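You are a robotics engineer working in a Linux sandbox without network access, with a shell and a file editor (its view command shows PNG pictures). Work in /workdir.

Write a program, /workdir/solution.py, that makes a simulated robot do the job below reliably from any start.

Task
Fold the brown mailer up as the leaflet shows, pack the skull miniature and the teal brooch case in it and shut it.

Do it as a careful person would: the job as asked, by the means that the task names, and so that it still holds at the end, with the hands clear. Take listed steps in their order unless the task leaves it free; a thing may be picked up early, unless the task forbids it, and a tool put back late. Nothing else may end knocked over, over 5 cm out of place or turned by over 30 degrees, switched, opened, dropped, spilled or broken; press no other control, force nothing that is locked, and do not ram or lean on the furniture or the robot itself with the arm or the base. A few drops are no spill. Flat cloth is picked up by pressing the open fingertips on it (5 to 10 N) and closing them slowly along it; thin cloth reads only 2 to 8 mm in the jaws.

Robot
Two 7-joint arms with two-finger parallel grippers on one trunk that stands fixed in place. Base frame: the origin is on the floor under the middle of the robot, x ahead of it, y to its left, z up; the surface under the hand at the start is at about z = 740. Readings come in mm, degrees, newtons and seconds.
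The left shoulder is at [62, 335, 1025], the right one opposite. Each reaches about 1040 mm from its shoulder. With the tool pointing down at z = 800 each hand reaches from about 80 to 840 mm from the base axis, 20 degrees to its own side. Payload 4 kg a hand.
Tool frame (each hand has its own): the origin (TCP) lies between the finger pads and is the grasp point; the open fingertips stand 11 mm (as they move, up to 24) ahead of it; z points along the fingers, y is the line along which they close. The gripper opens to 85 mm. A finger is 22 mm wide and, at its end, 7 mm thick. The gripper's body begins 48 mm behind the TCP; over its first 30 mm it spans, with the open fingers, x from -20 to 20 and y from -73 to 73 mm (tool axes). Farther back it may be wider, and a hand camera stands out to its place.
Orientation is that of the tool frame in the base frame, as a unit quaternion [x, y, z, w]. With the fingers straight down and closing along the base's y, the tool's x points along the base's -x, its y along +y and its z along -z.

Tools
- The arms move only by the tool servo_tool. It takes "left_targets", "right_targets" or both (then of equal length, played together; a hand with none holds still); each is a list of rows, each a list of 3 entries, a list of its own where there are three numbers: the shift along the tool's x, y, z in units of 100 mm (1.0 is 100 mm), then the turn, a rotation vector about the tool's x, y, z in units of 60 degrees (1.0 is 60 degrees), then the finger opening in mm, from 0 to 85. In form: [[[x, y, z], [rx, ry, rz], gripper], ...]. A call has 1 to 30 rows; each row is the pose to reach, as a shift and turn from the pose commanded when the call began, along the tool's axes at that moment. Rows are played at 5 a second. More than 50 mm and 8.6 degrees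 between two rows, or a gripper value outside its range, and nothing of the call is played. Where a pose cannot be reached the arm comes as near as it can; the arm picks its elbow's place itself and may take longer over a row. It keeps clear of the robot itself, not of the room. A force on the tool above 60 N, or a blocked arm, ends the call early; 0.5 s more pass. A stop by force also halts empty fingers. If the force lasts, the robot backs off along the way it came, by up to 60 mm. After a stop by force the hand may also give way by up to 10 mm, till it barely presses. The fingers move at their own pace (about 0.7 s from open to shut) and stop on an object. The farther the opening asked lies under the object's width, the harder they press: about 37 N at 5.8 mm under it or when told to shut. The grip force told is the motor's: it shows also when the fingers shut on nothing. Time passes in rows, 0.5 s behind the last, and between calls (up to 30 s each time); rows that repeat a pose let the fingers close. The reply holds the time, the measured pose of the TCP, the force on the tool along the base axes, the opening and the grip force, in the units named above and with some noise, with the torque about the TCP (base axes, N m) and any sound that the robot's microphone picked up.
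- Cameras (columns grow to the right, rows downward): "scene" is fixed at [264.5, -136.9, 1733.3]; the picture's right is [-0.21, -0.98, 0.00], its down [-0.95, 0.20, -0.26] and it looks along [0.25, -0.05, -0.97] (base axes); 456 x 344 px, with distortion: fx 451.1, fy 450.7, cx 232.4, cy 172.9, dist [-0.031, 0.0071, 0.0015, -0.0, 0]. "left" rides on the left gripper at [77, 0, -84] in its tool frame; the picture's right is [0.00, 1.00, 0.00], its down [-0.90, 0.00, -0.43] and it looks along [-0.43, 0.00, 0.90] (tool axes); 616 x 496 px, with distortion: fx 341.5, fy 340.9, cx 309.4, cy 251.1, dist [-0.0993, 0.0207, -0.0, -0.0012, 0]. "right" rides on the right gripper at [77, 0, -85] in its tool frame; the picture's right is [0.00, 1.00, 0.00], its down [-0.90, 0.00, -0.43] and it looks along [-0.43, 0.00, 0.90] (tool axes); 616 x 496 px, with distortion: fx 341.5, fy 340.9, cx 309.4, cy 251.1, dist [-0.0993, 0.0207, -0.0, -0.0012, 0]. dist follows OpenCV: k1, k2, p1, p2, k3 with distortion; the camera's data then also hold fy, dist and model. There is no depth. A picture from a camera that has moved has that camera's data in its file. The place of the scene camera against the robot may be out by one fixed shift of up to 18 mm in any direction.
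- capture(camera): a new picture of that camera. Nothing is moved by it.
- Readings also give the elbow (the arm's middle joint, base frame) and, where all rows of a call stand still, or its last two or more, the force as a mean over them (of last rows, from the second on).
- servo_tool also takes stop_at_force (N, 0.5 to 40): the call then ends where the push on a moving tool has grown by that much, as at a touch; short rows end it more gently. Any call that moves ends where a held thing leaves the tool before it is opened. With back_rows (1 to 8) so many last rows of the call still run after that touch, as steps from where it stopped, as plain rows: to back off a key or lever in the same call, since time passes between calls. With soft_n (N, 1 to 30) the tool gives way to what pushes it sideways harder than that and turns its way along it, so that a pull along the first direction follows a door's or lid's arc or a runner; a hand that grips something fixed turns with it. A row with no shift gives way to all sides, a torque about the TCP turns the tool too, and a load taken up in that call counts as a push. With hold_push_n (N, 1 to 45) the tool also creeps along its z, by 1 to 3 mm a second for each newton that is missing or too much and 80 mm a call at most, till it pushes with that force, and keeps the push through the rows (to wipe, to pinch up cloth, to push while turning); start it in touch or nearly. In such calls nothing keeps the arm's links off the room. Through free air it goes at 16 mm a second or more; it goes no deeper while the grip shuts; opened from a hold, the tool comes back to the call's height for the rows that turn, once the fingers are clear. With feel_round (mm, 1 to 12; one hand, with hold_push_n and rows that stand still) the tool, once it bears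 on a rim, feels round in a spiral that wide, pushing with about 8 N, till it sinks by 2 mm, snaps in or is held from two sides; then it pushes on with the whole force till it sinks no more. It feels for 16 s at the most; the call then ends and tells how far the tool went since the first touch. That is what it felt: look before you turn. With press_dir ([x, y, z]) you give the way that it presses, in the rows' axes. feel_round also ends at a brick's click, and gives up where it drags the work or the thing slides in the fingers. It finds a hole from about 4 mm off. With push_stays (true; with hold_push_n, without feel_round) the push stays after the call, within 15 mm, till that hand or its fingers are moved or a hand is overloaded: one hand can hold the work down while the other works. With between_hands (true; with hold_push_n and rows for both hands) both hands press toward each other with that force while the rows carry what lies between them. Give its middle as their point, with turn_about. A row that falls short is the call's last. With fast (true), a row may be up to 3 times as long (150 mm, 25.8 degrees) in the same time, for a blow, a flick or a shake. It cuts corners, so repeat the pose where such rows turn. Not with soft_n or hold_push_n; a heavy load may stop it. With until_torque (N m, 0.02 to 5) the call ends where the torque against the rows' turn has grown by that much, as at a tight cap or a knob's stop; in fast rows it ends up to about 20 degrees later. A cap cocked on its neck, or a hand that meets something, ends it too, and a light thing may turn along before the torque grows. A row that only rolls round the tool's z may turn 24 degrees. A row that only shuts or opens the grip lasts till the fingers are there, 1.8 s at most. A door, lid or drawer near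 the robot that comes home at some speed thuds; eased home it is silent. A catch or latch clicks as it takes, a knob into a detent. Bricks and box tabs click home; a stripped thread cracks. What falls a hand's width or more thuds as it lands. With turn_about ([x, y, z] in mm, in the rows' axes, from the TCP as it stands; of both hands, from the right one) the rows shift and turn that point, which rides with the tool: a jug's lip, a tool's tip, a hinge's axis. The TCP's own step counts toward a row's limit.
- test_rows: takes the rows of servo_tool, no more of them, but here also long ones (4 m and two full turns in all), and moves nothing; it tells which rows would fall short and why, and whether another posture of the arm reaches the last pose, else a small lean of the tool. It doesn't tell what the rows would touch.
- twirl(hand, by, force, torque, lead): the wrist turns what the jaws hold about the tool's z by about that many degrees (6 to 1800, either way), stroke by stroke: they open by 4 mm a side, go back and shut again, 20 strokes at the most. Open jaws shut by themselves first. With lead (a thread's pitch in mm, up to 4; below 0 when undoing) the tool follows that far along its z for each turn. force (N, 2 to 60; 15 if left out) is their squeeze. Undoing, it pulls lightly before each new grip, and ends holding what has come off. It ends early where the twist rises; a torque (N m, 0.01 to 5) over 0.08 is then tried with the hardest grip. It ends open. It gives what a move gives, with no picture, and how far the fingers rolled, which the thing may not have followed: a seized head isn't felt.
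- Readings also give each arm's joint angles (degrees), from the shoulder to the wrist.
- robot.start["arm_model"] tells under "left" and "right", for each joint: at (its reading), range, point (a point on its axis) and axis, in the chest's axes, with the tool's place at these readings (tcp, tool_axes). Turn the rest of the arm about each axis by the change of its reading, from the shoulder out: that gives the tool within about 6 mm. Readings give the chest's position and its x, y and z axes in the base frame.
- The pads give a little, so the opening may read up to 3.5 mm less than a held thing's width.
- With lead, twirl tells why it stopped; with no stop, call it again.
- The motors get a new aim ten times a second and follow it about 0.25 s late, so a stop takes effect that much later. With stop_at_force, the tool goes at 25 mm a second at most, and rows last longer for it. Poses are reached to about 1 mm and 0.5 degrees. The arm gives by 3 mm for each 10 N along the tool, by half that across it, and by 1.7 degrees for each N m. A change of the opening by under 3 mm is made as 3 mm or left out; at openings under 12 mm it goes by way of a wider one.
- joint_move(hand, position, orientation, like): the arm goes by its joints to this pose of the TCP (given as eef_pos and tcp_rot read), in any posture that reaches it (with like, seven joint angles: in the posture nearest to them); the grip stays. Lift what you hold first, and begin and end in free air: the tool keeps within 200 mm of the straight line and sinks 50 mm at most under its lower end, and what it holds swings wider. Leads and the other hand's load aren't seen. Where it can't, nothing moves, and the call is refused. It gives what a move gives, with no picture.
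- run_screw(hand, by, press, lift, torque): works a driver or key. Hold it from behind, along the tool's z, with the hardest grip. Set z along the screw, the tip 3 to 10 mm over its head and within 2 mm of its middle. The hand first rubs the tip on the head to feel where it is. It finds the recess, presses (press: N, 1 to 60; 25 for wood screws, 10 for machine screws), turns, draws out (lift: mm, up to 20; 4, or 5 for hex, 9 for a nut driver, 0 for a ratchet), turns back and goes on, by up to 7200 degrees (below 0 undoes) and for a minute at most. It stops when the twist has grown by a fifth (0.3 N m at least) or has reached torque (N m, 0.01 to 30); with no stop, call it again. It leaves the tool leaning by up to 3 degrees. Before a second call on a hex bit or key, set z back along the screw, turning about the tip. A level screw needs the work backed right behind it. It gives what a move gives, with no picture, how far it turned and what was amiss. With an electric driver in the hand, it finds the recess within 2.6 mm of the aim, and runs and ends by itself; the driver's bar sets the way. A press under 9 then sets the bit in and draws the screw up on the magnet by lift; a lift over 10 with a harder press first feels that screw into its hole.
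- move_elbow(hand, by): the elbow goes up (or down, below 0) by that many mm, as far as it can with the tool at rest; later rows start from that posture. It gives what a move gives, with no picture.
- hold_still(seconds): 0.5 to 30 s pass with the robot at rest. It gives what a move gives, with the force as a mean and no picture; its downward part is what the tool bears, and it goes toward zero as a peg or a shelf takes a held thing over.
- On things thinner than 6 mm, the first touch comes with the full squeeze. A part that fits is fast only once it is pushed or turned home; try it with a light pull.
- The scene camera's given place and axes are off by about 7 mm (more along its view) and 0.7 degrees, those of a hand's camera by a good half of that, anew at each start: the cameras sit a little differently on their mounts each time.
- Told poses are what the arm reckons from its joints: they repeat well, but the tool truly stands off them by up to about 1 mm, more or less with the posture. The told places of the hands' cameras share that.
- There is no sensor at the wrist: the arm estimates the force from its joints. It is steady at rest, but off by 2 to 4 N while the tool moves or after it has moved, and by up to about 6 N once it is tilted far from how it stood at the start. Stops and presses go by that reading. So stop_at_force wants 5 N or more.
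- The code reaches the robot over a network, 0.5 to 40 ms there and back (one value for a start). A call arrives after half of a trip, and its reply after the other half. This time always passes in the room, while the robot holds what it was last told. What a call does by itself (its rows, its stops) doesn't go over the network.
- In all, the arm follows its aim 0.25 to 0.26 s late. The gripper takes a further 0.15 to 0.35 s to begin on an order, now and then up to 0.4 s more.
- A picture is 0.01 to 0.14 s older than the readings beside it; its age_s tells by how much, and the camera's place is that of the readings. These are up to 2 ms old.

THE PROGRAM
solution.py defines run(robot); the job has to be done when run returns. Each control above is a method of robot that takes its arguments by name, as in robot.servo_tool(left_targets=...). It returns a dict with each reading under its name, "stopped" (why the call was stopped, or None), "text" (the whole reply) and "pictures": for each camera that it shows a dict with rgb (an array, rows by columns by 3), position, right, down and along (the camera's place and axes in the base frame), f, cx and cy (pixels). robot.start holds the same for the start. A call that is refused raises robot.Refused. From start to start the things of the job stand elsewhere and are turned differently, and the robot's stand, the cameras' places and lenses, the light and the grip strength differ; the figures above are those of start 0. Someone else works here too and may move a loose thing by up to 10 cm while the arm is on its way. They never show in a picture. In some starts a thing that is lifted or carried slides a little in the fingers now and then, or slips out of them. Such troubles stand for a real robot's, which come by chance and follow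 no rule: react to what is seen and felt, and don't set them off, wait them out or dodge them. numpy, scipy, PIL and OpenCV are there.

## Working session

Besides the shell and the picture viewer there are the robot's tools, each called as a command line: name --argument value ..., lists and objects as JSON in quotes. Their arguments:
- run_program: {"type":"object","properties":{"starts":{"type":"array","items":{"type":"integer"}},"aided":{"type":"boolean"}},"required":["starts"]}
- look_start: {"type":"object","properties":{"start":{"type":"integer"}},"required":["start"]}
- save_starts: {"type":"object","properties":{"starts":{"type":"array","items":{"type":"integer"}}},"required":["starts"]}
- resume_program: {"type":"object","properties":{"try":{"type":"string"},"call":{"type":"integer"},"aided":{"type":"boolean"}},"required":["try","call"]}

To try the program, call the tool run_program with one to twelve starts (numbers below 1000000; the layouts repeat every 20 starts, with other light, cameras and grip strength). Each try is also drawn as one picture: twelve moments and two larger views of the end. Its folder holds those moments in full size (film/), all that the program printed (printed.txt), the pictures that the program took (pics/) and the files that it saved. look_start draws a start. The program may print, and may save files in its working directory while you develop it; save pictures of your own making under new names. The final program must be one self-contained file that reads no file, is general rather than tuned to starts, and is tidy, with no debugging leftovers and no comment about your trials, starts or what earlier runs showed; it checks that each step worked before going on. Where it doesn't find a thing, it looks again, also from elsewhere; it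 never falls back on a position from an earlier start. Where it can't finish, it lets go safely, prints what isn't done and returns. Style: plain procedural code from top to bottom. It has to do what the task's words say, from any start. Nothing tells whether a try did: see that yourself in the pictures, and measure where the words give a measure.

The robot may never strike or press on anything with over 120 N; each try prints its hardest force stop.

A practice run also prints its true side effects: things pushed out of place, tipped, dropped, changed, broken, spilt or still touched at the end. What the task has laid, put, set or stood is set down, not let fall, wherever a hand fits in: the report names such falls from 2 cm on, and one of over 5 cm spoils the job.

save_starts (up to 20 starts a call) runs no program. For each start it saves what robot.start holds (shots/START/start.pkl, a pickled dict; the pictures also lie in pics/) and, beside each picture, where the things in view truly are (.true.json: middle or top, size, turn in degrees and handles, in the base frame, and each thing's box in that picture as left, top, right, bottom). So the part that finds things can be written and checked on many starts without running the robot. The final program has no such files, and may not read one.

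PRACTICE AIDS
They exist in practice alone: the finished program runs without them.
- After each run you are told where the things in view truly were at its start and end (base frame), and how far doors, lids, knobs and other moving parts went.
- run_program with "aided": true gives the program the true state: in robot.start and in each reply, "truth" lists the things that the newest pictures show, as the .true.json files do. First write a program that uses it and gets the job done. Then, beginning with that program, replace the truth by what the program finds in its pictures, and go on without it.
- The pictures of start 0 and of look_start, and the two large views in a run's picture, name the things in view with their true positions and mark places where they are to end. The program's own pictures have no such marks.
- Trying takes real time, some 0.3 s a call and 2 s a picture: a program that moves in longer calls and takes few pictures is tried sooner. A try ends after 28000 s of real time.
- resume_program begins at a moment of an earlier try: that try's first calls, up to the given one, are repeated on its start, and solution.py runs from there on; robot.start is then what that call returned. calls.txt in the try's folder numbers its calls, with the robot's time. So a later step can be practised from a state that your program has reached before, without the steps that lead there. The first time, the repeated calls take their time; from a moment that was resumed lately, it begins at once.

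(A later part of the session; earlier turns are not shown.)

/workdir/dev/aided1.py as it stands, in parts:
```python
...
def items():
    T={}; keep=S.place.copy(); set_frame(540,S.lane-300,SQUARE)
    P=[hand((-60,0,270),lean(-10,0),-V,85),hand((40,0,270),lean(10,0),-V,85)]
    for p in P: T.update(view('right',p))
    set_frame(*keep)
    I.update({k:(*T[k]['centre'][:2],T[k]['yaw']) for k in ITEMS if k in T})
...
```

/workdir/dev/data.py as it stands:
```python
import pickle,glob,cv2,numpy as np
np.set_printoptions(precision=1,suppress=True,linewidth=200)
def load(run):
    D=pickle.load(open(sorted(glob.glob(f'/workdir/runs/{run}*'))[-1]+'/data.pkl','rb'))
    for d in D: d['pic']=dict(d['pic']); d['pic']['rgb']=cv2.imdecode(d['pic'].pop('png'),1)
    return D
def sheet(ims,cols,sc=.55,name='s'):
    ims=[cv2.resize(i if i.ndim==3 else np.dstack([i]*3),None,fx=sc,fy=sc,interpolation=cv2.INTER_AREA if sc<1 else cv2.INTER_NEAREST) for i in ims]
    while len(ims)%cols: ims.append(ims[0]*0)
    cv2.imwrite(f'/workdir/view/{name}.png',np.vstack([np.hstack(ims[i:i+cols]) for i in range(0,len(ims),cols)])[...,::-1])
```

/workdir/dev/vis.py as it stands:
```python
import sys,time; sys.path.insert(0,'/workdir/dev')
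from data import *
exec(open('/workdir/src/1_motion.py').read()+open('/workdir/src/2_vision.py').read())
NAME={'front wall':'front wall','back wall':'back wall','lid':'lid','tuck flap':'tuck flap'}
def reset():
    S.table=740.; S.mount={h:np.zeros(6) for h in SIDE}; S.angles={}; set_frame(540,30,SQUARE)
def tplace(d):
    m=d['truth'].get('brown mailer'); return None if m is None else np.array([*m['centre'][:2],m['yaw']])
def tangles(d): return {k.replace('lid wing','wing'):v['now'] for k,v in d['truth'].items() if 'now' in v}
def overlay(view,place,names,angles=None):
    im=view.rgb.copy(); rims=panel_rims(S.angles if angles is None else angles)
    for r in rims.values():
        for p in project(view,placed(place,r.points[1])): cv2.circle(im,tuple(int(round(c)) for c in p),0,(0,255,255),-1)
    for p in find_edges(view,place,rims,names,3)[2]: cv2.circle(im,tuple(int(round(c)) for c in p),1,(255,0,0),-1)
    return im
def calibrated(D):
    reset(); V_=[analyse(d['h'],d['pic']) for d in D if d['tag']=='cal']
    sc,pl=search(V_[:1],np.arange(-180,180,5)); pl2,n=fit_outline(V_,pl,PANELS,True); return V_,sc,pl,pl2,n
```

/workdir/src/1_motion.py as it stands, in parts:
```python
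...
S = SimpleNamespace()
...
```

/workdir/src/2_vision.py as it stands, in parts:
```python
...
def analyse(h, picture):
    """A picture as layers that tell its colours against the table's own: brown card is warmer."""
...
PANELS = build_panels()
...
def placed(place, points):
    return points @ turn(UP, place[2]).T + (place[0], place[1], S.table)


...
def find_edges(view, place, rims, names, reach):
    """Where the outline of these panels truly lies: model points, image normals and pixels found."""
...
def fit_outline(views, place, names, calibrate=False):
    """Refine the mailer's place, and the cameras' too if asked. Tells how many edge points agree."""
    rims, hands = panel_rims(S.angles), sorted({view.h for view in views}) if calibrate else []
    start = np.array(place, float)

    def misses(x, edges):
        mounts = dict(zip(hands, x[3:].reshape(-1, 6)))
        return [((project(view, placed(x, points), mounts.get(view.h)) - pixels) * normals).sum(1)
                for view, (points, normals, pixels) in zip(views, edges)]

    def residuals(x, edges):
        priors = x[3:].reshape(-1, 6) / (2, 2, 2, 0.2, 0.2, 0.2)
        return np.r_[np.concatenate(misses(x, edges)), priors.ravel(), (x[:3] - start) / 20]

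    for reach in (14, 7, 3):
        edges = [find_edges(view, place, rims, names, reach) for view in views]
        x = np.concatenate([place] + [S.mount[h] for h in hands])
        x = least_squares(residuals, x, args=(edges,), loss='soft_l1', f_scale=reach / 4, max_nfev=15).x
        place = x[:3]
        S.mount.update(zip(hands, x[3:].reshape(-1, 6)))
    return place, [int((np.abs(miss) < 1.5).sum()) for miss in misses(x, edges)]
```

View /workdir/view/s.png

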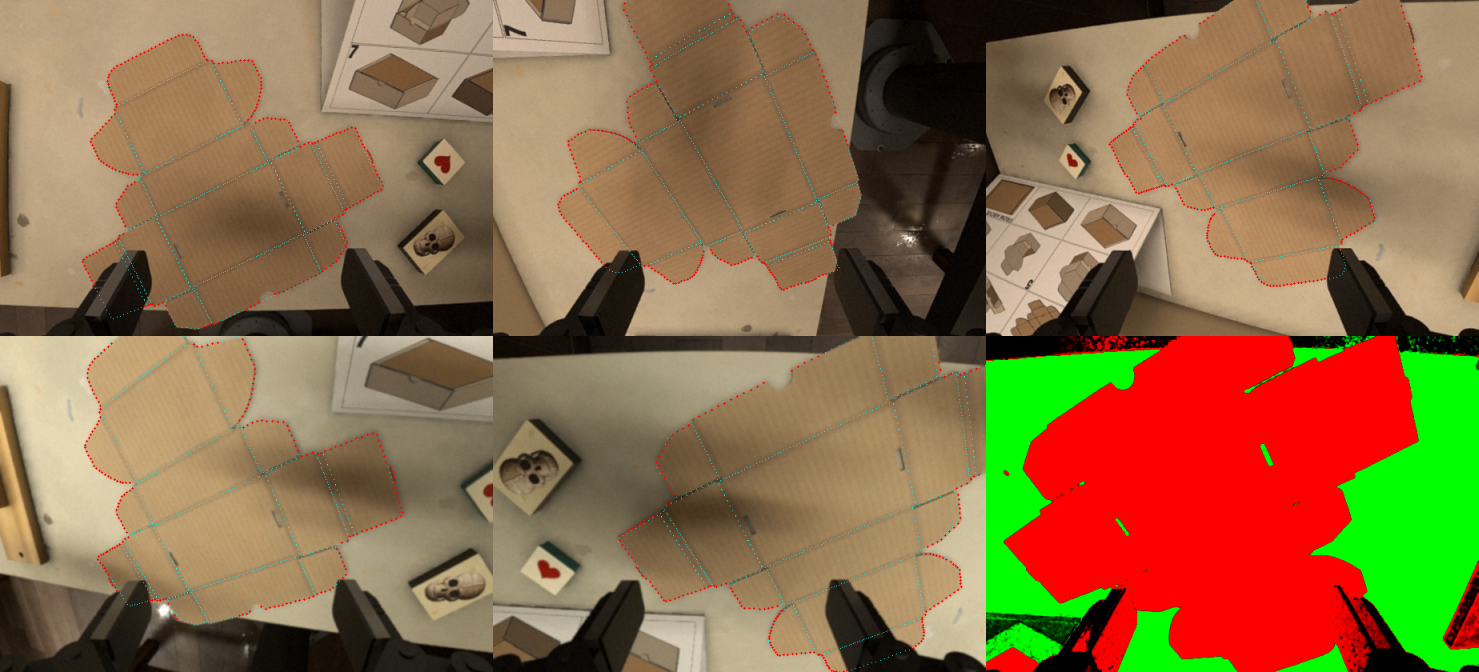

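```bash
cd /workdir; python - <<'E'
s=open('src/2_vision.py').read()
old=s[s.index("    def residuals(x, edges):"):s.index("        place = x[:3]")]
new='''    def residuals(x, edges, scale):
        miss = np.concatenate(misses(x, edges))
        priors = x[3:].reshape(-1, 6) / PRI
        return np.r_[miss / (1 + (miss / scale) ** 2) ** 0.35, priors.ravel(), (x[:3] - start) / 20]

    for reach in (14, 7, 3):
        edges = [find_edges(view, place, rims, names, reach) for view in views]
        x = np.concatenate([place] + [S.mount[h] for h in hands])
        x = least_squares(residuals, x, args=(edges, reach / 3), max_nfev=15).x
'''
open('src/2_vision.py','w').write(s.replace(old,new))
s=open('dev/vis.py').read()
s+='''
PRI=np.array((.6,.6,1,.05,.05,.05))
CEN={'left inner wall':(-176.2,0),'right inner wall':(176.2,0),'left outer wall':(-112.2,0),'right outer wall':(112.2,0),'left wall top':(-144.75,0),'right wall top':(144.75,0),'brown mailer':(0,0)}
def fine(ds):
    T={}
    for d in ds: T.update(d['truth'])
    m=T['brown mailer']; x0=np.array([*m['centre'][:2],m['yaw']])
    ks=[k for k in CEN if k in T and T[k]['centre'][2]<745]
    def r(x): return np.r_[np.concatenate([placed(x,np.array([*CEN[k],0]))[:2]-T[k]['centre'][:2] for k in ks]),x[2]-x0[2]]
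    return least_squares(r,x0).x
'''
open('dev/vis.py','w').write(s)
E
python - <<'E'
import sys; sys.path.insert(0,'/workdir/dev')
import vis; from vis import *
DD={run:load(run) for run in('047_start6','047_start9','047_start12','047_start15')}
for pri in((2,2,2,.2,.2,.2),(.6,.6,1,.05,.05,.05),(.6,.6,1,.05,.05,.02),(.3,.3,.6,.025,.025,.01)):
  vis.PRI=np.array(pri); print(pri)
  for run,D in DD.items():
    V_,sc,pl,pl2,n=calibrated(D); tr=fine([d for d in D if d['tag']=='cal'])
    o=''
    for d in D:
        if d['tag'] in('slide','bw1','bw2','fw','push','nudge'):
            t=fine([d]); S.angles=tangles(d); p,n=fit_outline([analyse(d['h'],d['pic'])],t+(4,-4,2),[k for k in PANELS if 'outer' in k or 'inner' in k or 'top' in k or k=='floor']); o+=f' {(p-t)}'
    print(' ',run[4:],pl2-tr,S.mount['left'],S.mount['right'],'\n      ',o)
E
```

```text
(2, 2, 2, 0.2, 0.2, 0.2)
  start6 [ 0.4  1.4 -0.5] [-0.7 -4.1  9.7 -0.3 -0.4  0.7] [ 2.3 -3.7  0.6 -0.1  0.2  0.3] 
        [ 0.7  1.  -0.3] [ 0.8  0.8 -0.4] [ 0.3  1.1 -0.4] [ 0.3  1.2 -0.4] [ 0.4  0.3 -0.4] [ 0.7  1.2 -0.4] [ 0.6  1.9 -0.5] [-3.8 -3.5  7. ]
  start9 [ 0.4  0.1 -0.5] [ 2.  -0.2  3.3 -0.3 -0.2  0.8] [ 2.8  1.5 -3.3  0.   0.4  0.6] 
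        [-0.7 -0.1 -0.2] [ 0.3 -0.  -0.2] [-0.1  0.3 -0.3] [ 0.   0.5 -0.3] [-0.3  1.4 -0.4] [ 1.4  0.3 -0.1] [ 0.4  0.5 -0.2] [ 4. -4.  2.]
  start12 [-0.3  0.2  0.3] [ 0.9 -1.7  5.3  0.2  0.3 -0.9] [ 2.1 -2.4  3.1  0.2  0.4 -0.4] 
        [-0.   2.2  0.4] [0.2 2.5 0.5] [-0.7  2.7  0.4] [-0.5  2.8  0.5]
  start15 [ 0.2 -0.9  0.4] [ 0.3  1.1  0.  -0.2  0.5 -0.3] [-1.2 -0.4  9.6 -0.2  0.2 -0.1] 
        [-0.2  0.1  0.2] [0.2 0.7 0.3] [-0.2  0.6  0.4] [0.5 0.9 0.3] [ 0.9 -1.2  0.3] [ 1.  -0.2  0.3] [0.5 0.4 0.4] [ 0.  -1.9  0.3]
(0.6, 0.6, 1, 0.05, 0.05, 0.05)
  start6 [ 0.8  1.  -0.2] [-1.5 -2.9  9.6 -0.1 -0.2  0.3] [ 2.7 -3.   0.8  0.   0.2 -0.1] 
        [1.3 1.5 0.2] [1.4 1.3 0. ] [0.9 1.7 0.1] [0.8 1.8 0.1] [ 0.2  0.  -0. ] [ 0.9  1.1 -0.1] [ 0.9  1.8 -0.1] [-0.  -0.4 -0.3]
  start9 [ 0.1 -0.2  0.1] [ 0.9  0.2  2.9 -0.2  0.   0.2] [ 3.8  1.2 -3.4 -0.   0.3  0.1] 
        [0.3 0.6 0.4] [1.4 0.6 0.4] [1.  1.1 0.3] [1.1 1.2 0.4] [-0.7  0.9  0.1] [1.5 0.  0.4] [0.6 0.4 0.4] [ 4. -4.  2.]
  start12 [ 0.3  0.2 -0.3] [ 1.5 -1.7  5.   0.2  0.1 -0.4] [ 3.3 -2.9  2.9  0.1  0.2  0.1] 
        [-0.6  2.3 -0.2] [-0.7  3.  -0.1] [-1.8  2.3 -0.2] [-1.4  2.3 -0.1]
  start15 [ 0.3 -0.9  0.2] [ 1.5  1.6  0.2 -0.1  0.3 -0.1] [-0.5 -0.2  9.5 -0.1  0.1  0. ] 
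        [-0.4  0.1  0. ] [0.  0.6 0.1] [-0.5  0.4  0.1] [0.2 0.7 0.1] [ 1.  -1.1  0.1] [ 0.8 -0.   0.1] [0.4 0.6 0.2] [ 0.1 -1.7  0.1]
(0.6, 0.6, 1, 0.05, 0.05, 0.02)
  start6 [ 0.7  1.  -0.2] [-1.3 -3.   9.6 -0.1 -0.2  0.1] [ 2.4 -3.1  0.8  0.   0.2 -0.1] 
        [1.5 1.7 0.4] [1.7 1.5 0.2] [1.2 1.9 0.2] [1.1 1.9 0.3] [ 0.2  0.  -0. ] [0.9 1.  0.1] [1.  1.6 0.1] [ 0.  -0.4 -0.4]
  start9 [-0.  -0.3  0.2] [ 1.   0.2  2.8 -0.2  0.   0. ] [ 3.8  1.2 -3.3 -0.   0.3  0. ] 
        [0.4 0.7 0.6] [1.6 0.7 0.6] [1.2 1.3 0.5] [1.3 1.4 0.5] [-0.8  0.8  0.2] [ 1.6 -0.1  0.6] [0.6 0.3 0.6] [ 4. -4.  2.]
  start12 [ 0.4  0.2 -0.4] [ 1.1 -1.5  5.1  0.2  0.1 -0.1] [ 3.5 -2.9  3.   0.1  0.1  0.1] 
        [-0.8  2.3 -0.4] [-1.   3.2 -0.3] [-2.1  2.2 -0.4] [-1.7  2.1 -0.4]
  start15 [ 0.3 -0.9  0.2] [ 1.4  1.6  0.2 -0.1  0.3 -0.1] [-0.4 -0.3  9.5 -0.1  0.1  0. ] 
        [-0.5  0.  -0. ] [-0.   0.5  0.1] [-0.5  0.3  0.1] [0.2 0.6 0. ] [ 1.  -1.1  0.1] [0.8 0.  0. ] [0.4 0.6 0.1] [ 0.1 -1.7  0.1]
(0.3, 0.3, 0.6, 0.025, 0.025, 0.01)
  start6 [ 0.6  1.  -0.2] [-1.7 -1.9  9.1  0.  -0.1  0. ] [ 2.6 -2.8  0.6  0.1  0.2 -0. ] 
        [1.8 2.1 0.5] [2.1 1.8 0.4] [1.6 2.3 0.4] [1.4 2.3 0.5] [ 0.3 -0.2 -0.1] [0.9 1.4 0.2] [0.8 1.9 0.1] [-0.1 -0.6 -0.4]
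  start9 [-0.1 -0.2  0.2] [ 0.9  0.6  2.7 -0.1  0.   0. ] [ 4.   1.1 -3.2 -0.1  0.2  0. ] 
        [0.6 0.9 0.7] [1.7 0.9 0.6] [1.3 1.5 0.6] [1.4 1.5 0.6] [-0.8  0.6  0.2] [ 1.6 -0.   0.6] [0.6 0.3 0.6] [ 4. -4.  2.]
  start12 [ 0.7  0.1 -0.5] [ 1.1 -1.6  4.9  0.1  0.1 -0. ] [ 3.3 -2.5  3.   0.1  0.2  0. ] 
        [-0.8  2.6 -0.5] [-1.2  3.6 -0.5] [-2.5  2.3 -0.5] [-2.   2.3 -0.5]
  start15 [ 0.3 -0.9  0.2] [ 1.9  1.8  0.3 -0.1  0.2 -0. ] [ 0.1  0.1  9.1 -0.1  0.   0. ] 
        [-0.5  0.1 -0.1] [-0.1  0.6  0. ] [-0.6  0.3  0. ] [ 0.1  0.6 -0. ] [ 0.9 -1.1  0.1] [ 0.7 -0.  -0. ] [0.3 0.6 0.1] [ 0.  -1.9  0.1]
```

```bash
cd /workdir; ls; ls src dev; wc -l src/* dev/*.py; cat src/1_motion.py
```

```text
dev
pics
runs
shots
solution.py
src
start0
view
dev:
__pycache__
aided1.py
base.py
calls.py
cam.py
data.py
dry.py
exp.py
fake.py
hook.py
kin.py
lib.py
model.py
mont.py
sheet.py
shots.py
t1.py
t2.py
t3.py
t4.py
t5.py
t6.py
truth.py
vis.py

src:
1_motion.py
2_vision.py
3_steps.py
  342 src/1_motion.py
  188 src/2_vision.py
  322 src/3_steps.py
   96 dev/aided1.py
   24 dev/base.py
    9 dev/calls.py
   15 dev/cam.py
   10 dev/data.py
   18 dev/dry.py
   16 dev/exp.py
   43 dev/fake.py
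   40 dev/hook.py
   49 dev/kin.py
  416 dev/lib.py
  130 dev/model.py
   11 dev/mont.py
   15 dev/sheet.py
   10 dev/shots.py
   16 dev/t1.py
   20 dev/t2.py
   15 dev/t3.py
    8 dev/t4.py
   13 dev/t5.py
   12 dev/t6.py
    7 dev/truth.py
   28 dev/vis.py
 1873 total
"""Fold the brown mailer, pack the skull miniature and the brooch case in it and shut it.

Lengths are in mm and angles in degrees. The mailer's own frame has its origin under the middle of
the floor panel, u to the right, v toward the lid and w up. A pose is (TCP, tool axes, opening) in
the base frame.
"""
import re
from types import SimpleNamespace

import cv2
import numpy as np
from numpy import interp
from numpy.lib.stride_tricks import sliding_window_view
from scipy.optimize import least_squares
from scipy.spatial.transform import Rotation

U, V, UP = np.eye(3)
SIDE = {'left': -1, 'right': 1}
OTHER = {'left': 'right', 'right': 'left'}
SQUARE = -90.0      # turn of the mailer with its front wall toward the robot
WRIST = 310.0       # from the TCP back to the wrist joint
CARD = 2.8          # thickness of the card
DEPTH = 51.5        # from the middle of the floor to the front and back creases

S = SimpleNamespace()


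class Trouble(Exception):
    """A step did not work."""


# ---------------------------------------------------------------- geometry

def unit(vector):
    vector = np.array(vector, float)
    return vector / np.linalg.norm(vector)


def sin(angle):
    return np.sin(np.radians(angle))


def cos(angle):
    return np.cos(np.radians(angle))


def wrap(angle, period=360):
    return (angle + period / 2) % period - period / 2


def span(first, last, step):
    return np.linspace(first, last, int(abs(last - first) / step) + 2)


def turn(axis, angle):
    x, y, z = axis
    cross = np.array([[0, -z, y], [z, 0, -x], [-y, x, 0]])
    return np.eye(3) + sin(angle) * cross + (1 - cos(angle)) * cross @ cross


def set_frame(x, y, yaw):
    """Say where the mailer's frame lies."""
    S.place = np.array([x, y, yaw], float)
    S.origin = np.array([x, y, S.table])
    S.axes = turn(UP, yaw)


def to_base(point):
    return S.origin + S.axes @ np.array(point, float)


def lean(du, dv):
    """Direction of the fingers when the hand leans toward u and v by these angles."""
    return unit([-np.tan(np.radians(du)), -np.tan(np.radians(dv)), -1])


def tool_axes(z, camera):
    y = unit(np.cross(z, camera))
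    return np.column_stack([np.cross(y, unit(z)), y, unit(z)])


def tip_length(opening):
    """How far the fingertips stand ahead of the TCP."""
    return np.sqrt(57.5 ** 2 - (37 - (85.4 - opening) / 2) ** 2) - 33


def hand(point, z, camera, opening=0, offset=(0, 0, 0)):
    """Pose with the middle of the fingertips (plus an offset in tool axes) at a point."""
    axes = S.axes @ tool_axes(z, camera)
    return to_base(point) - axes @ (np.array(offset) + tip_length(opening) * UP), axes, opening


def leading(point, z, camera, toward):
    """Pose with the edge of the shut fingertips that faces `toward` at a point."""
    way = tool_axes(z, camera).T @ toward
    offset = 11 * np.sign(way[0]) * U if abs(way[0]) > abs(way[1]) else 7 * np.sign(way[1]) * V
    return hand(point, z, camera, 0, offset)


def against(point, normal, z, camera):
    """Pose whose shut fingertips lie against a plane, on the side of its normal."""
    way = np.abs(tool_axes(z, camera).T @ normal)
    return hand(point + normal * (11 * way[0] + 7 * way[1]), z, camera)


def shifted(pose, by, opening=None):
    return pose[0] + S.axes @ np.array(by, float), pose[1], pose[2] if opening is None else opening


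def turned(pose, point, axis, angle):
    rotation, middle = turn(S.axes @ axis, angle), to_base(point)
    return middle + rotation @ (pose[0] - middle), rotation @ pose[1], pose[2]


def step_count(a, b, mm, degrees):
    angle = np.degrees(Rotation.from_matrix(a[1].T @ b[1]).magnitude())
    return max(1, int(np.ceil(max(np.linalg.norm(b[0] - a[0]) / mm, angle / degrees))))


def steps_between(a, b, count):
    twist = Rotation.from_matrix(a[1].T @ b[1]).as_rotvec()
    return [(a[0] + (b[0] - a[0]) * f, a[1] @ Rotation.from_rotvec(twist * f).as_matrix(),
             a[2] + (b[2] - a[2]) * f) for f in np.arange(1, count + 1) / count]


# ---------------------------------------------------------------- moving the arms

def measured(h):
    axes = Rotation.from_quat(S.reply[h + '_tcp_rot']).as_matrix()
    return np.array(S.reply[h + '_eef_pos'], float), axes, S.aim[h][2]


def fingertips(h):
    position, axes, _ = measured(h)
    return position + axes[:, 2] * tip_length(min(85, S.reply[h + '_opening']))


def play(rows, options):
    """One servo call. Keeps track of the commanded poses and of the clicks heard."""
    targets = {}
    for h, poses in rows.items():
        start, axes, _ = S.aim[h]
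        targets[h + '_targets'] = [
            [(axes.T @ (p - start) / 100).tolist(),
             (Rotation.from_matrix(axes.T @ r).as_rotvec(degrees=True) / 60).tolist(),
             float(np.clip(g, 0, 85))] for p, r, g in poses]
    S.reply = S.robot.servo_tool(**targets, **options)
    S.clicks += bool(re.search(r'heard:.*click', S.reply['text']))
    astray = 'hold_push_n' in options or 'out of reach' in S.reply['text']
    for h in SIDE:
        if h in rows:
            S.aim[h] = rows[h][-1]
        if S.reply['stopped'] or (astray and h in rows):
            S.aim[h] = measured(h)


def move(ways, mm=40, degrees=8, loosely=False, **options):
    """Lead one or both hands through their waypoints. True if a touch that was asked for ended it."""
    last, rows = dict(S.aim), {h: [] for h in ways}
    for i in range(max(map(len, ways.values()))):
        goal = {h: way[min(i, len(way) - 1)] for h, way in ways.items()}
        count = max(step_count(last[h], goal[h], mm, degrees) for h in ways)
        for h in ways:
            rows[h] += steps_between(last[h], goal[h], count)
        last = goal
    total, done = len(rows[next(iter(ways))]), 0
    while done < total:
        end = done + 1
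        while end < min(total, done + 30) and all(
                Rotation.from_matrix(S.aim[h][1].T @ rows[h][end][1]).magnitude() < 2.8 for h in ways):
            end += 1
        play({h: rows[h][done:end] for h in ways}, options)
        stopped = str(S.reply['stopped'] or '')
        if 'held thing' in stopped:
            row = re.search(r'row (\d+)', S.reply['text'])
            done += max(0, int(row.group(1)) - 2) if row else 0
            return move({h: rows[h][done:] for h in ways}, mm, degrees, loosely, **options)
        if 'out of reach' in S.reply['text']:
            if loosely:
                return False
            raise Trouble('a pose is out of reach')
        if stopped and 'stop_at_force' in options:
            return True
        if stopped:
            raise Trouble('the arm was stopped: ' + stopped)
        done = end
    return False


def jaws(h, opening):
    move({h: [(*S.aim[h][:2], opening)] * 2})


def pressing_down(h, force):
    return dict(hold_push_n=force, press_dir=(S.aim[h][1].T @ -UP).tolist())


def touch_down(h, pose):
    """Feel down to what lies at the height of this pose."""
    move({h: [shifted(pose, 35 * UP), shifted(pose, 7 * UP)]})
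    if not move({h: [shifted(pose, -8 * UP)]}, mm=2, stop_at_force=6):
        raise Trouble('the fingers found nothing to press on')


def hold_down(h, pose, force):
    touch_down(h, pose)
    move({h: [S.aim[h]] * 5}, push_stays=True, **pressing_down(h, force))


# ---------------------------------------------------------------- choosing the arm's posture

def forward(arm, joints):
    """Tool place, tool axes, and each joint's axis and point."""
    rotation, shift = np.eye(3), S.chest
    axes, points = np.empty((7, 3)), np.empty((7, 3))
    for i in range(7):
        axes[i], points[i] = rotation @ arm['axis'][i], rotation @ arm['point'][i] + shift
        rotation = rotation @ turn(unit(arm['axis'][i]), joints[i] - arm['at'][i])
        shift = points[i] - rotation @ arm['point'][i]
    return rotation @ arm['tcp'] + shift, rotation @ arm['tool_axes'].T, axes, points


def inverse(arm, pose, joints, swivel=None):
    """Joint angles near the given ones that reach a pose, and the elbow's place; else None."""
    for _ in range(25 if swivel is None else 60):
        position, rotation, axes, points = forward(arm, joints)
        error = np.r_[(pose[0] - position) / 300, Rotation.from_matrix(pose[1] @ rotation.T).as_rotvec()]
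        jacobian = np.vstack([np.cross(axes, position - points).T / 300, axes.T])
        if swivel is not None:
            jacobian = np.vstack([jacobian, np.eye(7)[2]])
            error = np.r_[error, np.radians(swivel - joints[2])]
        if error @ error < 1e-4:
            return joints, points[3]
        damped = jacobian @ jacobian.T + 1e-3 * np.eye(len(error))
        change = np.degrees(jacobian.T @ np.linalg.solve(damped, error))
        joints = joints + change * min(1, 25 / np.abs(change).max())
    return None


def merit(h, joints, path):
    """How well the arm follows a path from these joint angles: 20 is best, under 0 it fails."""
    arm, last = S.arms[h], path[0]
    limit = min(-400, S.lane - 470) if h == 'right' else -np.inf
    worst = 20
    for a, b in zip(path, path[1:]):
        for pose in steps_between(a, b, step_count(a, b, 25, 7)):
            if step_count(last, pose, 20, 6) == 1:
                continue
            last, found = pose, inverse(arm, pose, joints)
            if found is None:
                return -np.inf
            joints, elbow = found
            room = np.minimum(joints - arm['range'][:, 0], arm['range'][:, 1] - joints).min()
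            worst = min(worst, room, 12 + (elbow[1] - limit) / 3, 12 + (560 - elbow[1]) / 5,
                        12 + (elbow[2] - 1130) / 5, 12 + (np.hypot(*elbow[:2]) - 130) / 6)
    return worst


def postures(h, pose):
    """The different sets of joint angles, elbow up, that reach a pose."""
    found = []
    for swivel in (-45, -30, -15, 0, 15, 30, 45):
        for wrist in ((0, 60), (90, 60), (-90, 60), (0, -60)):
            result = inverse(S.arms[h], pose, np.array([20., 45, swivel, 85, *wrist, 0]), swivel)
            if result is not None:
                joints = wrap(result[0])
                if joints[1] > 0 and all(np.abs(joints - other).max() > 3 for other in found):
                    found.append(joints)
    return found


def raised(pose):
    """The pose, lifted over everything that stands at the work."""
    return np.r_[pose[0][:2], max(pose[0][2], S.table + S.headroom)], pose[1], pose[2]


def waiting_pose(h, axes, opening):
    """The hand, so turned, high up on its own side of the work."""
    wrist = np.array([450, S.lane - SIDE[h] * 290, S.table + 560])
    return wrist + WRIST * axes[:, 2], axes, opening


def withdraw(h):
    """Take a free hand up and out to its own side, as far as the arm goes with ease."""
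    here, (place, axes, opening) = raised(S.aim[h]), waiting_pose(h, *S.aim[h][1:])
    if np.linalg.norm(place - S.aim[h][0]) > 5:
        joints = np.array(S.reply[h + '_joint angles'])
        goals = [(place + f * (here[0] - place) * (1, 1, 0), axes, opening) for f in (0, 0.25, 0.5, 0.75)]
        goal = max(goals, key=lambda g: min(3, merit(h, joints, [S.aim[h], here, g])))
        move({h: [here, goal]}, mm=48, loosely=True)


def approach(h, path, afresh=False):
    """Bring a free hand to a path's start, from above, in a posture that can follow all of it."""
    now, above = np.array(S.reply[h + '_joint angles']), raised(path[0])
    here = raised(S.aim[h])
    routes = [[here, above]]
    if step_count(here, above, np.inf, 100) > 1:
        routes += [[here, (here[0], turn(UP, roll) @ here[1], here[2]), above] for roll in (110, -110)]
    direct, route = max(((merit(h, now, [S.aim[h]] + r + path), r) for r in routes), key=lambda m: m[0])
    if direct < 12 or afresh:
        waiting = waiting_pose(h, above[1], S.aim[h][2])
        choices = [(min(15, merit(h, q, [waiting, above] + path)) - 0.012 * np.abs(q - now).max(), q)
                   for q in postures(h, waiting)]
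        best, posture = max(choices, key=lambda m: m[0], default=(-np.inf, None))
        if max(best, direct) < -10:
            raise Trouble('the arm has no posture for the next step')
        if best > direct or afresh:
            if not afresh:
                withdraw(h)
            change_posture(h, waiting, posture)
            route = [above]
    move({h: route + path[:1]}, mm=48)


def change_posture(h, pose, joints):
    """Go to other joint angles in stages so short that the elbow has no reason to swing out."""
    now = np.array(S.reply[h + '_joint angles'])
    stages = np.linspace(now, joints, int(np.abs(joints - now)[:6].max() / 65) + 2)[1:-1]
    stages[:, 5] = np.copysign(np.maximum(np.abs(stages[:, 5]), 15), stages[:, 5])
    for goal, like in [(forward(S.arms[h], q), q) for q in stages] + [(pose, joints)]:
        for _ in range(3):
            S.reply = S.robot.joint_move(hand=h, position=goal[0].tolist(), like=like.tolist(),
                                         orientation=Rotation.from_matrix(goal[1]).as_quat().tolist())
            S.aim[h] = measured(h)
            if 'held thing' not in str(S.reply['stopped']):
                break
        if S.reply['stopped'] or np.linalg.norm(S.aim[h][0] - goal[0]) > 5:
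            raise Trouble('the arm did not reach its posture')
    S.aim[h] = pose


def begin(robot):
    start = robot.start
    S.robot, S.reply, S.clicks, S.table = robot, start, 0, 740.0
    S.chest = np.array(start['chest position'], float)
    S.arms = {h: {key: np.array(start['arm_model'][h][key], float)
                  for key in ('axis', 'point', 'at', 'range', 'tcp', 'tool_axes')} for h in SIDE}
    S.aim = {h: (None, None, min(85, start[h + '_opening'])) for h in SIDE}
    S.aim = {h: measured(h) for h in SIDE}
    S.lane, S.headroom = 30.0, 130
    set_frame(540, S.lane, SQUARE)
```

```bash
cd /workdir; cat src/2_vision.py; cat dev/vis.py; cat dev/data.py
```

```text
# ---------------------------------------------------------------- pictures

MAP_FROM, MAP_TO = np.array([300, -640]), np.array([900, 560])     # part of the table that is mapped


def project(view, points, mount=None):
    """Pixels of points in the base frame; `mount` is how far the camera sits off its given place."""
    mount = S.mount[view.h] if mount is None else mount
    local = (points - view.position) @ view.axes - mount[:3]
    local = local @ Rotation.from_rotvec(mount[3:], degrees=True).as_matrix()
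    x, y = np.moveaxis(np.clip(local[..., :2] / np.maximum(local[..., 2:], 1), -1.5, 1.5), -1, 0)
    k1, k2, p1, p2, k3 = view.dist
    r2 = x * x + y * y
    radial = 1 + k1 * r2 + k2 * r2 ** 2 + k3 * r2 ** 3
    return np.stack([view.f * (x * radial + 2 * p1 * x * y + p2 * (r2 + 2 * x * x)) + view.cx,
                     view.fy * (y * radial + 2 * p2 * x * y + p1 * (r2 + 2 * y * y)) + view.cy], -1)


def sample(layer, pixels, outside=0.0):
    pixels = pixels.astype(np.float32)
    return cv2.remap(layer, pixels[..., 0], pixels[..., 1], cv2.INTER_LINEAR, borderValue=(outside,) * 3)


def map_points(step, height=0.0):
    x, y = np.meshgrid(*(np.arange(a, b, step) for a, b in zip(MAP_FROM, MAP_TO)), indexing='ij')
    return np.dstack([x, y, np.full(x.shape, S.table + height)])


def ramp(value, zero, one):
    return np.clip((value - zero) / (one - zero), 0, 1).astype(np.float32)


def analyse(h, picture):
    """A picture as layers that tell its colours against the table's own: brown card is warmer."""
    view = SimpleNamespace(h=h, **picture)
    view.axes = np.column_stack([view.right, view.down, view.along])
    logs = np.log(cv2.GaussianBlur(view.rgb.astype(np.float32), (0, 0), 0.9) + 4)
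    red, green, blue = np.moveaxis(logs, 2, 0)
    layers = np.dstack([green, (red - blue) / 0.24, red - 1.9 * green + 0.9 * blue])
    points = map_points(6)
    seen = sample(layers, project(view, points))[np.abs(points[..., 0] - 530) < 100]
    seen = seen[seen[:, 0] > max(3.5, seen[:, 0].max() - 0.9)]
    if len(seen) < 30:
        raise Trouble('the camera does not see the table')
    levels = np.arange(-1, 4, 0.05)
    counts = (np.abs(seen[:, 1] - levels[:, None]) < 0.15).sum(1)
    level = levels[np.argmax(counts > 0.3 * counts.max())]
    for _ in range(4):
        plain = np.median(seen[np.abs(seen[:, 1] - level) < 0.35], axis=0)
        level = plain[1]
    view.light, view.warm, view.red = (layer.copy() for layer in np.moveaxis(layers - plain, 2, 0))
    view.table = ramp(np.abs(view.warm), 0.6, 0.4) * ramp(np.abs(view.red), 0.09, 0.05) * ramp(view.light, -1.2, -0.9)
    view.card = ramp(view.warm, 0.5, 0.7) * ramp(np.abs(view.red), 0.14, 0.08) * ramp(view.light, -2, -1.6)
    return view


# ---------------------------------------------------------------- seeing the mailer

def build_panels():
    """For each panel its parent, a point and the direction of its crease, and its flat outline."""
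    def both(half):
        return half + [(-u, v) for u, v in half[::-1]]

    ear = [(80, 54), (123, 54), (125.5, 57), (125.5, 90), (102, 106), (80, 106)]
    wing = [(71.5, 111), (80, 112.5), (90, 117.5), (100, 125.5), (110, 138), (120, 154), (120, 185), (71.5, 201.5)]
    panels = {'floor': (None, 0 * U, U, both([(83.2, -DEPTH), (83.2, DEPTH)])),
              'front wall': ('floor', -DEPTH * V, -U, both([(80, -108.7), (80, -DEPTH)])),
              'back wall': ('floor', DEPTH * V, U, both([(80, DEPTH), (80, 109.5)])),
              'lid': ('back wall', 109.5 * V, U, both([(71.5, 109.5), (71.5, 208.9)])),
              'tuck flap': ('lid', 208.9 * V, U, both([(67, 208.9), (67, 240), (61, 254), (47, 260)]))}
    for h, s in SIDE.items():
        for name, parent, outline in (
                ('front ear', 'front wall', [(u, -v) for u, v in ear]), ('back ear', 'back wall', ear),
                ('wing', 'lid', wing),
                ('outer wall', 'floor', [(83.2, -52.5), (141.3, -52.5), (141.3, 52.5), (83.2, 52.5)]),
                ('wall top', h + ' outer wall', [(141.3, -48.5), (148.2, -48.5), (148.2, 48.5), (141.3, 48.5)]),
                ('inner wall', h + ' wall top', [(148.2, -48), (202.2, -45), (202.2, 45), (148.2, 48)])):
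            panels[f'{h} {name}'] = (parent, s * outline[0][0] * U, -s * V, [(s * u, v) for u, v in outline])
    return panels


PANELS = build_panels()


def panel_rims(angles):
    """For each panel, points along its rim on both faces, and the way out of it at each."""
    frames, rims = {None: (np.eye(3), CARD / 2 * UP)}, {}
    for name, (parent, crease, axis, outline) in PANELS.items():
        axes, origin = frames[parent]
        fold = turn(axis, angles.get(name, 0))
        axes, origin = frames[name] = axes @ fold, origin + axes @ (crease - fold @ crease)
        corners = np.c_[outline, np.zeros(len(outline))]
        points, ways = [], []
        for a, b in zip(corners, np.roll(corners, -1, 0)):
            count = int(np.linalg.norm(b - a) / 6) + 1
            points.append(np.linspace(a, b, 2 * count + 1)[1::2])
            ways += [unit(b - a)] * count
        faces = np.array([-CARD / 2 * UP, CARD / 2 * UP])[:, None]
        rims[name] = SimpleNamespace(points=(np.vstack(points) + faces) @ axes.T + origin, along=np.array(ways) @ axes.T,
                                     corners=(corners + faces).reshape(-1, 3) @ axes.T + origin)
    return rims


def placed(place, points):
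    return points @ turn(UP, place[2]).T + (place[0], place[1], S.table)


def fill(shape, polygons):
    mask = np.zeros(shape, np.uint8)
    for polygon in polygons:
        cv2.fillConvexPoly(mask, cv2.convexHull(np.round(polygon * 8).astype(np.int32)), 1, shift=3)
    return mask.astype(np.float32)


def silhouette(view, place, rims):
    return fill(view.light.shape, [project(view, placed(place, np.vstack([*rim.points, rim.corners])))
                                   for rim in rims.values()])


def search(views, yaws):
    """The place where the mailer covers the most card and the least table, and how well it fits."""
    rims, step, half = panel_rims(S.angles), 4, 70
    evidence = [sample(view.card - view.table, project(view, map_points(step))) for view in views]
    best = (-np.inf, S.place)
    for yaw in yaws:
        score = 0
        for view, layer in zip(views, evidence):
            shadows = []
            for rim in rims.values():
                rays = placed((*S.place[:2], yaw), rim.corners) - view.position
                ground = view.position + rays * (S.table - view.position[2]) / np.minimum(rays[:, 2:], -30)
                shadows.append((ground[:, :2] - S.place[:2])[:, ::-1] / step + half)
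            kernel = fill((2 * half + 1,) * 2, shadows)
            score = score + cv2.filter2D(layer, -1, kernel / kernel.sum(), borderType=cv2.BORDER_CONSTANT)
        cell = np.array(np.unravel_index(score.argmax(), score.shape))
        best = max(best, (score.max() / len(views), np.r_[MAP_FROM + step * cell, yaw]), key=lambda b: b[0])
    return best


def find_edges(view, place, rims, names, reach):
    """Where the outline of these panels truly lies: model points, image normals and pixels found."""
    points, normals = [], []
    for rim in (rims[name] for name in names):
        pixels = project(view, placed(place, rim.points))
        tangent = project(view, placed(place, rim.points[0] + rim.along)) - pixels[0]
        normal = tangent[:, ::-1] * (1, -1) / np.maximum(np.linalg.norm(tangent, axis=1, keepdims=True), 1e-6)
        normal *= np.sign(((pixels.mean(0) - pixels.mean((0, 1))) * normal).sum(1, keepdims=True))
        points.append(rim.points[(pixels * normal).sum(2).argmax(0), np.arange(len(normal))])
        normals.append(normal)
    points, normals = np.vstack(points), np.vstack(normals)
    offsets = np.arange(-reach - 4, reach + 5)
    lines = project(view, placed(place, points))[:, None] + offsets[:, None] * normals[:, None]
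    free = sample(silhouette(view, place, rims), lines, 1)[:, reach + 6:reach + 11].max(1) < 0.1
    warm = sample(np.clip(view.warm, 0, 1.3), lines)
    card, table = (sliding_window_view(sample(layer, lines), 3, 1).mean(2) for layer in (view.card, view.table))
    drops = sliding_window_view(-np.diff(warm), 8, 1)
    score = drops @ np.hanning(10)[1:-1] * (card[:, :-6] > 0.5) * (table[:, 6:] > 0.5)
    rows, best = np.arange(len(points)), (score - 0.01 * np.abs(offsets[4:-4])).argmax(1)
    weights = np.maximum(drops[rows, best], 0) ** 2 + 1e-9
    shift = weights @ np.arange(-3.5, 4) / weights.sum(1)
    good = free & (score[rows, best] > 0.35)
    return points[good], normals[good], (lines[rows, best + 4] + shift[:, None] * normals)[good]


def fit_outline(views, place, names, calibrate=False):
    """Refine the mailer's place, and the cameras' too if asked. Tells how many edge points agree."""
    rims, hands = panel_rims(S.angles), sorted({view.h for view in views}) if calibrate else []
    start = np.array(place, float)

    def misses(x, edges):
        mounts = dict(zip(hands, x[3:].reshape(-1, 6)))
        return [((project(view, placed(x, points), mounts.get(view.h)) - pixels) * normals).sum(1)
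                for view, (points, normals, pixels) in zip(views, edges)]

    def residuals(x, edges, scale):
        miss = np.concatenate(misses(x, edges))
        priors = x[3:].reshape(-1, 6) / PRI
        return np.r_[miss / (1 + (miss / scale) ** 2) ** 0.35, priors.ravel(), (x[:3] - start) / 20]

    for reach in (14, 7, 3):
        edges = [find_edges(view, place, rims, names, reach) for view in views]
        x = np.concatenate([place] + [S.mount[h] for h in hands])
        x = least_squares(residuals, x, args=(edges, reach / 3), max_nfev=15).x
        place = x[:3]
        S.mount.update(zip(hands, x[3:].reshape(-1, 6)))
    return place, [int((np.abs(miss) < 1.5).sum()) for miss in misses(x, edges)]
import sys,time; sys.path.insert(0,'/workdir/dev')
from data import *
exec(open('/workdir/src/1_motion.py').read()+open('/workdir/src/2_vision.py').read())
NAME={'front wall':'front wall','back wall':'back wall','lid':'lid','tuck flap':'tuck flap'}
def reset():
    S.table=740.; S.mount={h:np.zeros(6) for h in SIDE}; S.angles={}; set_frame(540,30,SQUARE)
def tplace(d):
    m=d['truth'].get('brown mailer'); return None if m is None else np.array([*m['centre'][:2],m['yaw']])
def tangles(d): return {k.replace('lid wing','wing'):v['now'] for k,v in d['truth'].items() if 'now' in v}
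def overlay(view,place,names,angles=None):
    im=view.rgb.copy(); rims=panel_rims(S.angles if angles is None else angles)
    for r in rims.values():
        for p in project(view,placed(place,r.points[1])): cv2.circle(im,tuple(int(round(c)) for c in p),0,(0,255,255),-1)
    for p in find_edges(view,place,rims,names,3)[2]: cv2.circle(im,tuple(int(round(c)) for c in p),1,(255,0,0),-1)
    return im
def calibrated(D):
    reset(); V_=[analyse(d['h'],d['pic']) for d in D if d['tag']=='cal']
    sc,pl=search(V_[:1],np.arange(-180,180,5)); pl2,n=fit_outline(V_,pl,PANELS,True); return V_,sc,pl,pl2,n

PRI=np.array((.6,.6,1,.05,.05,.05))
CEN={'left inner wall':(-176.2,0),'right inner wall':(176.2,0),'left outer wall':(-112.2,0),'right outer wall':(112.2,0),'left wall top':(-144.75,0),'right wall top':(144.75,0),'brown mailer':(0,0)}
def fine(ds):
    T={}
    for d in ds: T.update(d['truth'])
    m=T['brown mailer']; x0=np.array([*m['centre'][:2],m['yaw']])
    ks=[k for k in CEN if k in T and T[k]['centre'][2]<745]
    def r(x): return np.r_[np.concatenate([placed(x,np.array([*CEN[k],0]))[:2]-T[k]['centre'][:2] for k in ks]),x[2]-x0[2]]
    return least_squares(r,x0).x
import pickle,glob,cv2,numpy as np
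np.set_printoptions(precision=1,suppress=True,linewidth=200)
def load(run):
    D=pickle.load(open(sorted(glob.glob(f'/workdir/runs/{run}*'))[-1]+'/data.pkl','rb'))
    for d in D: d['pic']=dict(d['pic']); d['pic']['rgb']=cv2.imdecode(d['pic'].pop('png'),1)
    return D
def sheet(ims,cols,sc=.55,name='s'):
    ims=[cv2.resize(i if i.ndim==3 else np.dstack([i]*3),None,fx=sc,fy=sc,interpolation=cv2.INTER_AREA if sc<1 else cv2.INTER_NEAREST) for i in ims]
    while len(ims)%cols: ims.append(ims[0]*0)
    cv2.imwrite(f'/workdir/view/{name}.png',np.vstack([np.hstack(ims[i:i+cols]) for i in range(0,len(ims),cols)])[...,::-1])
```

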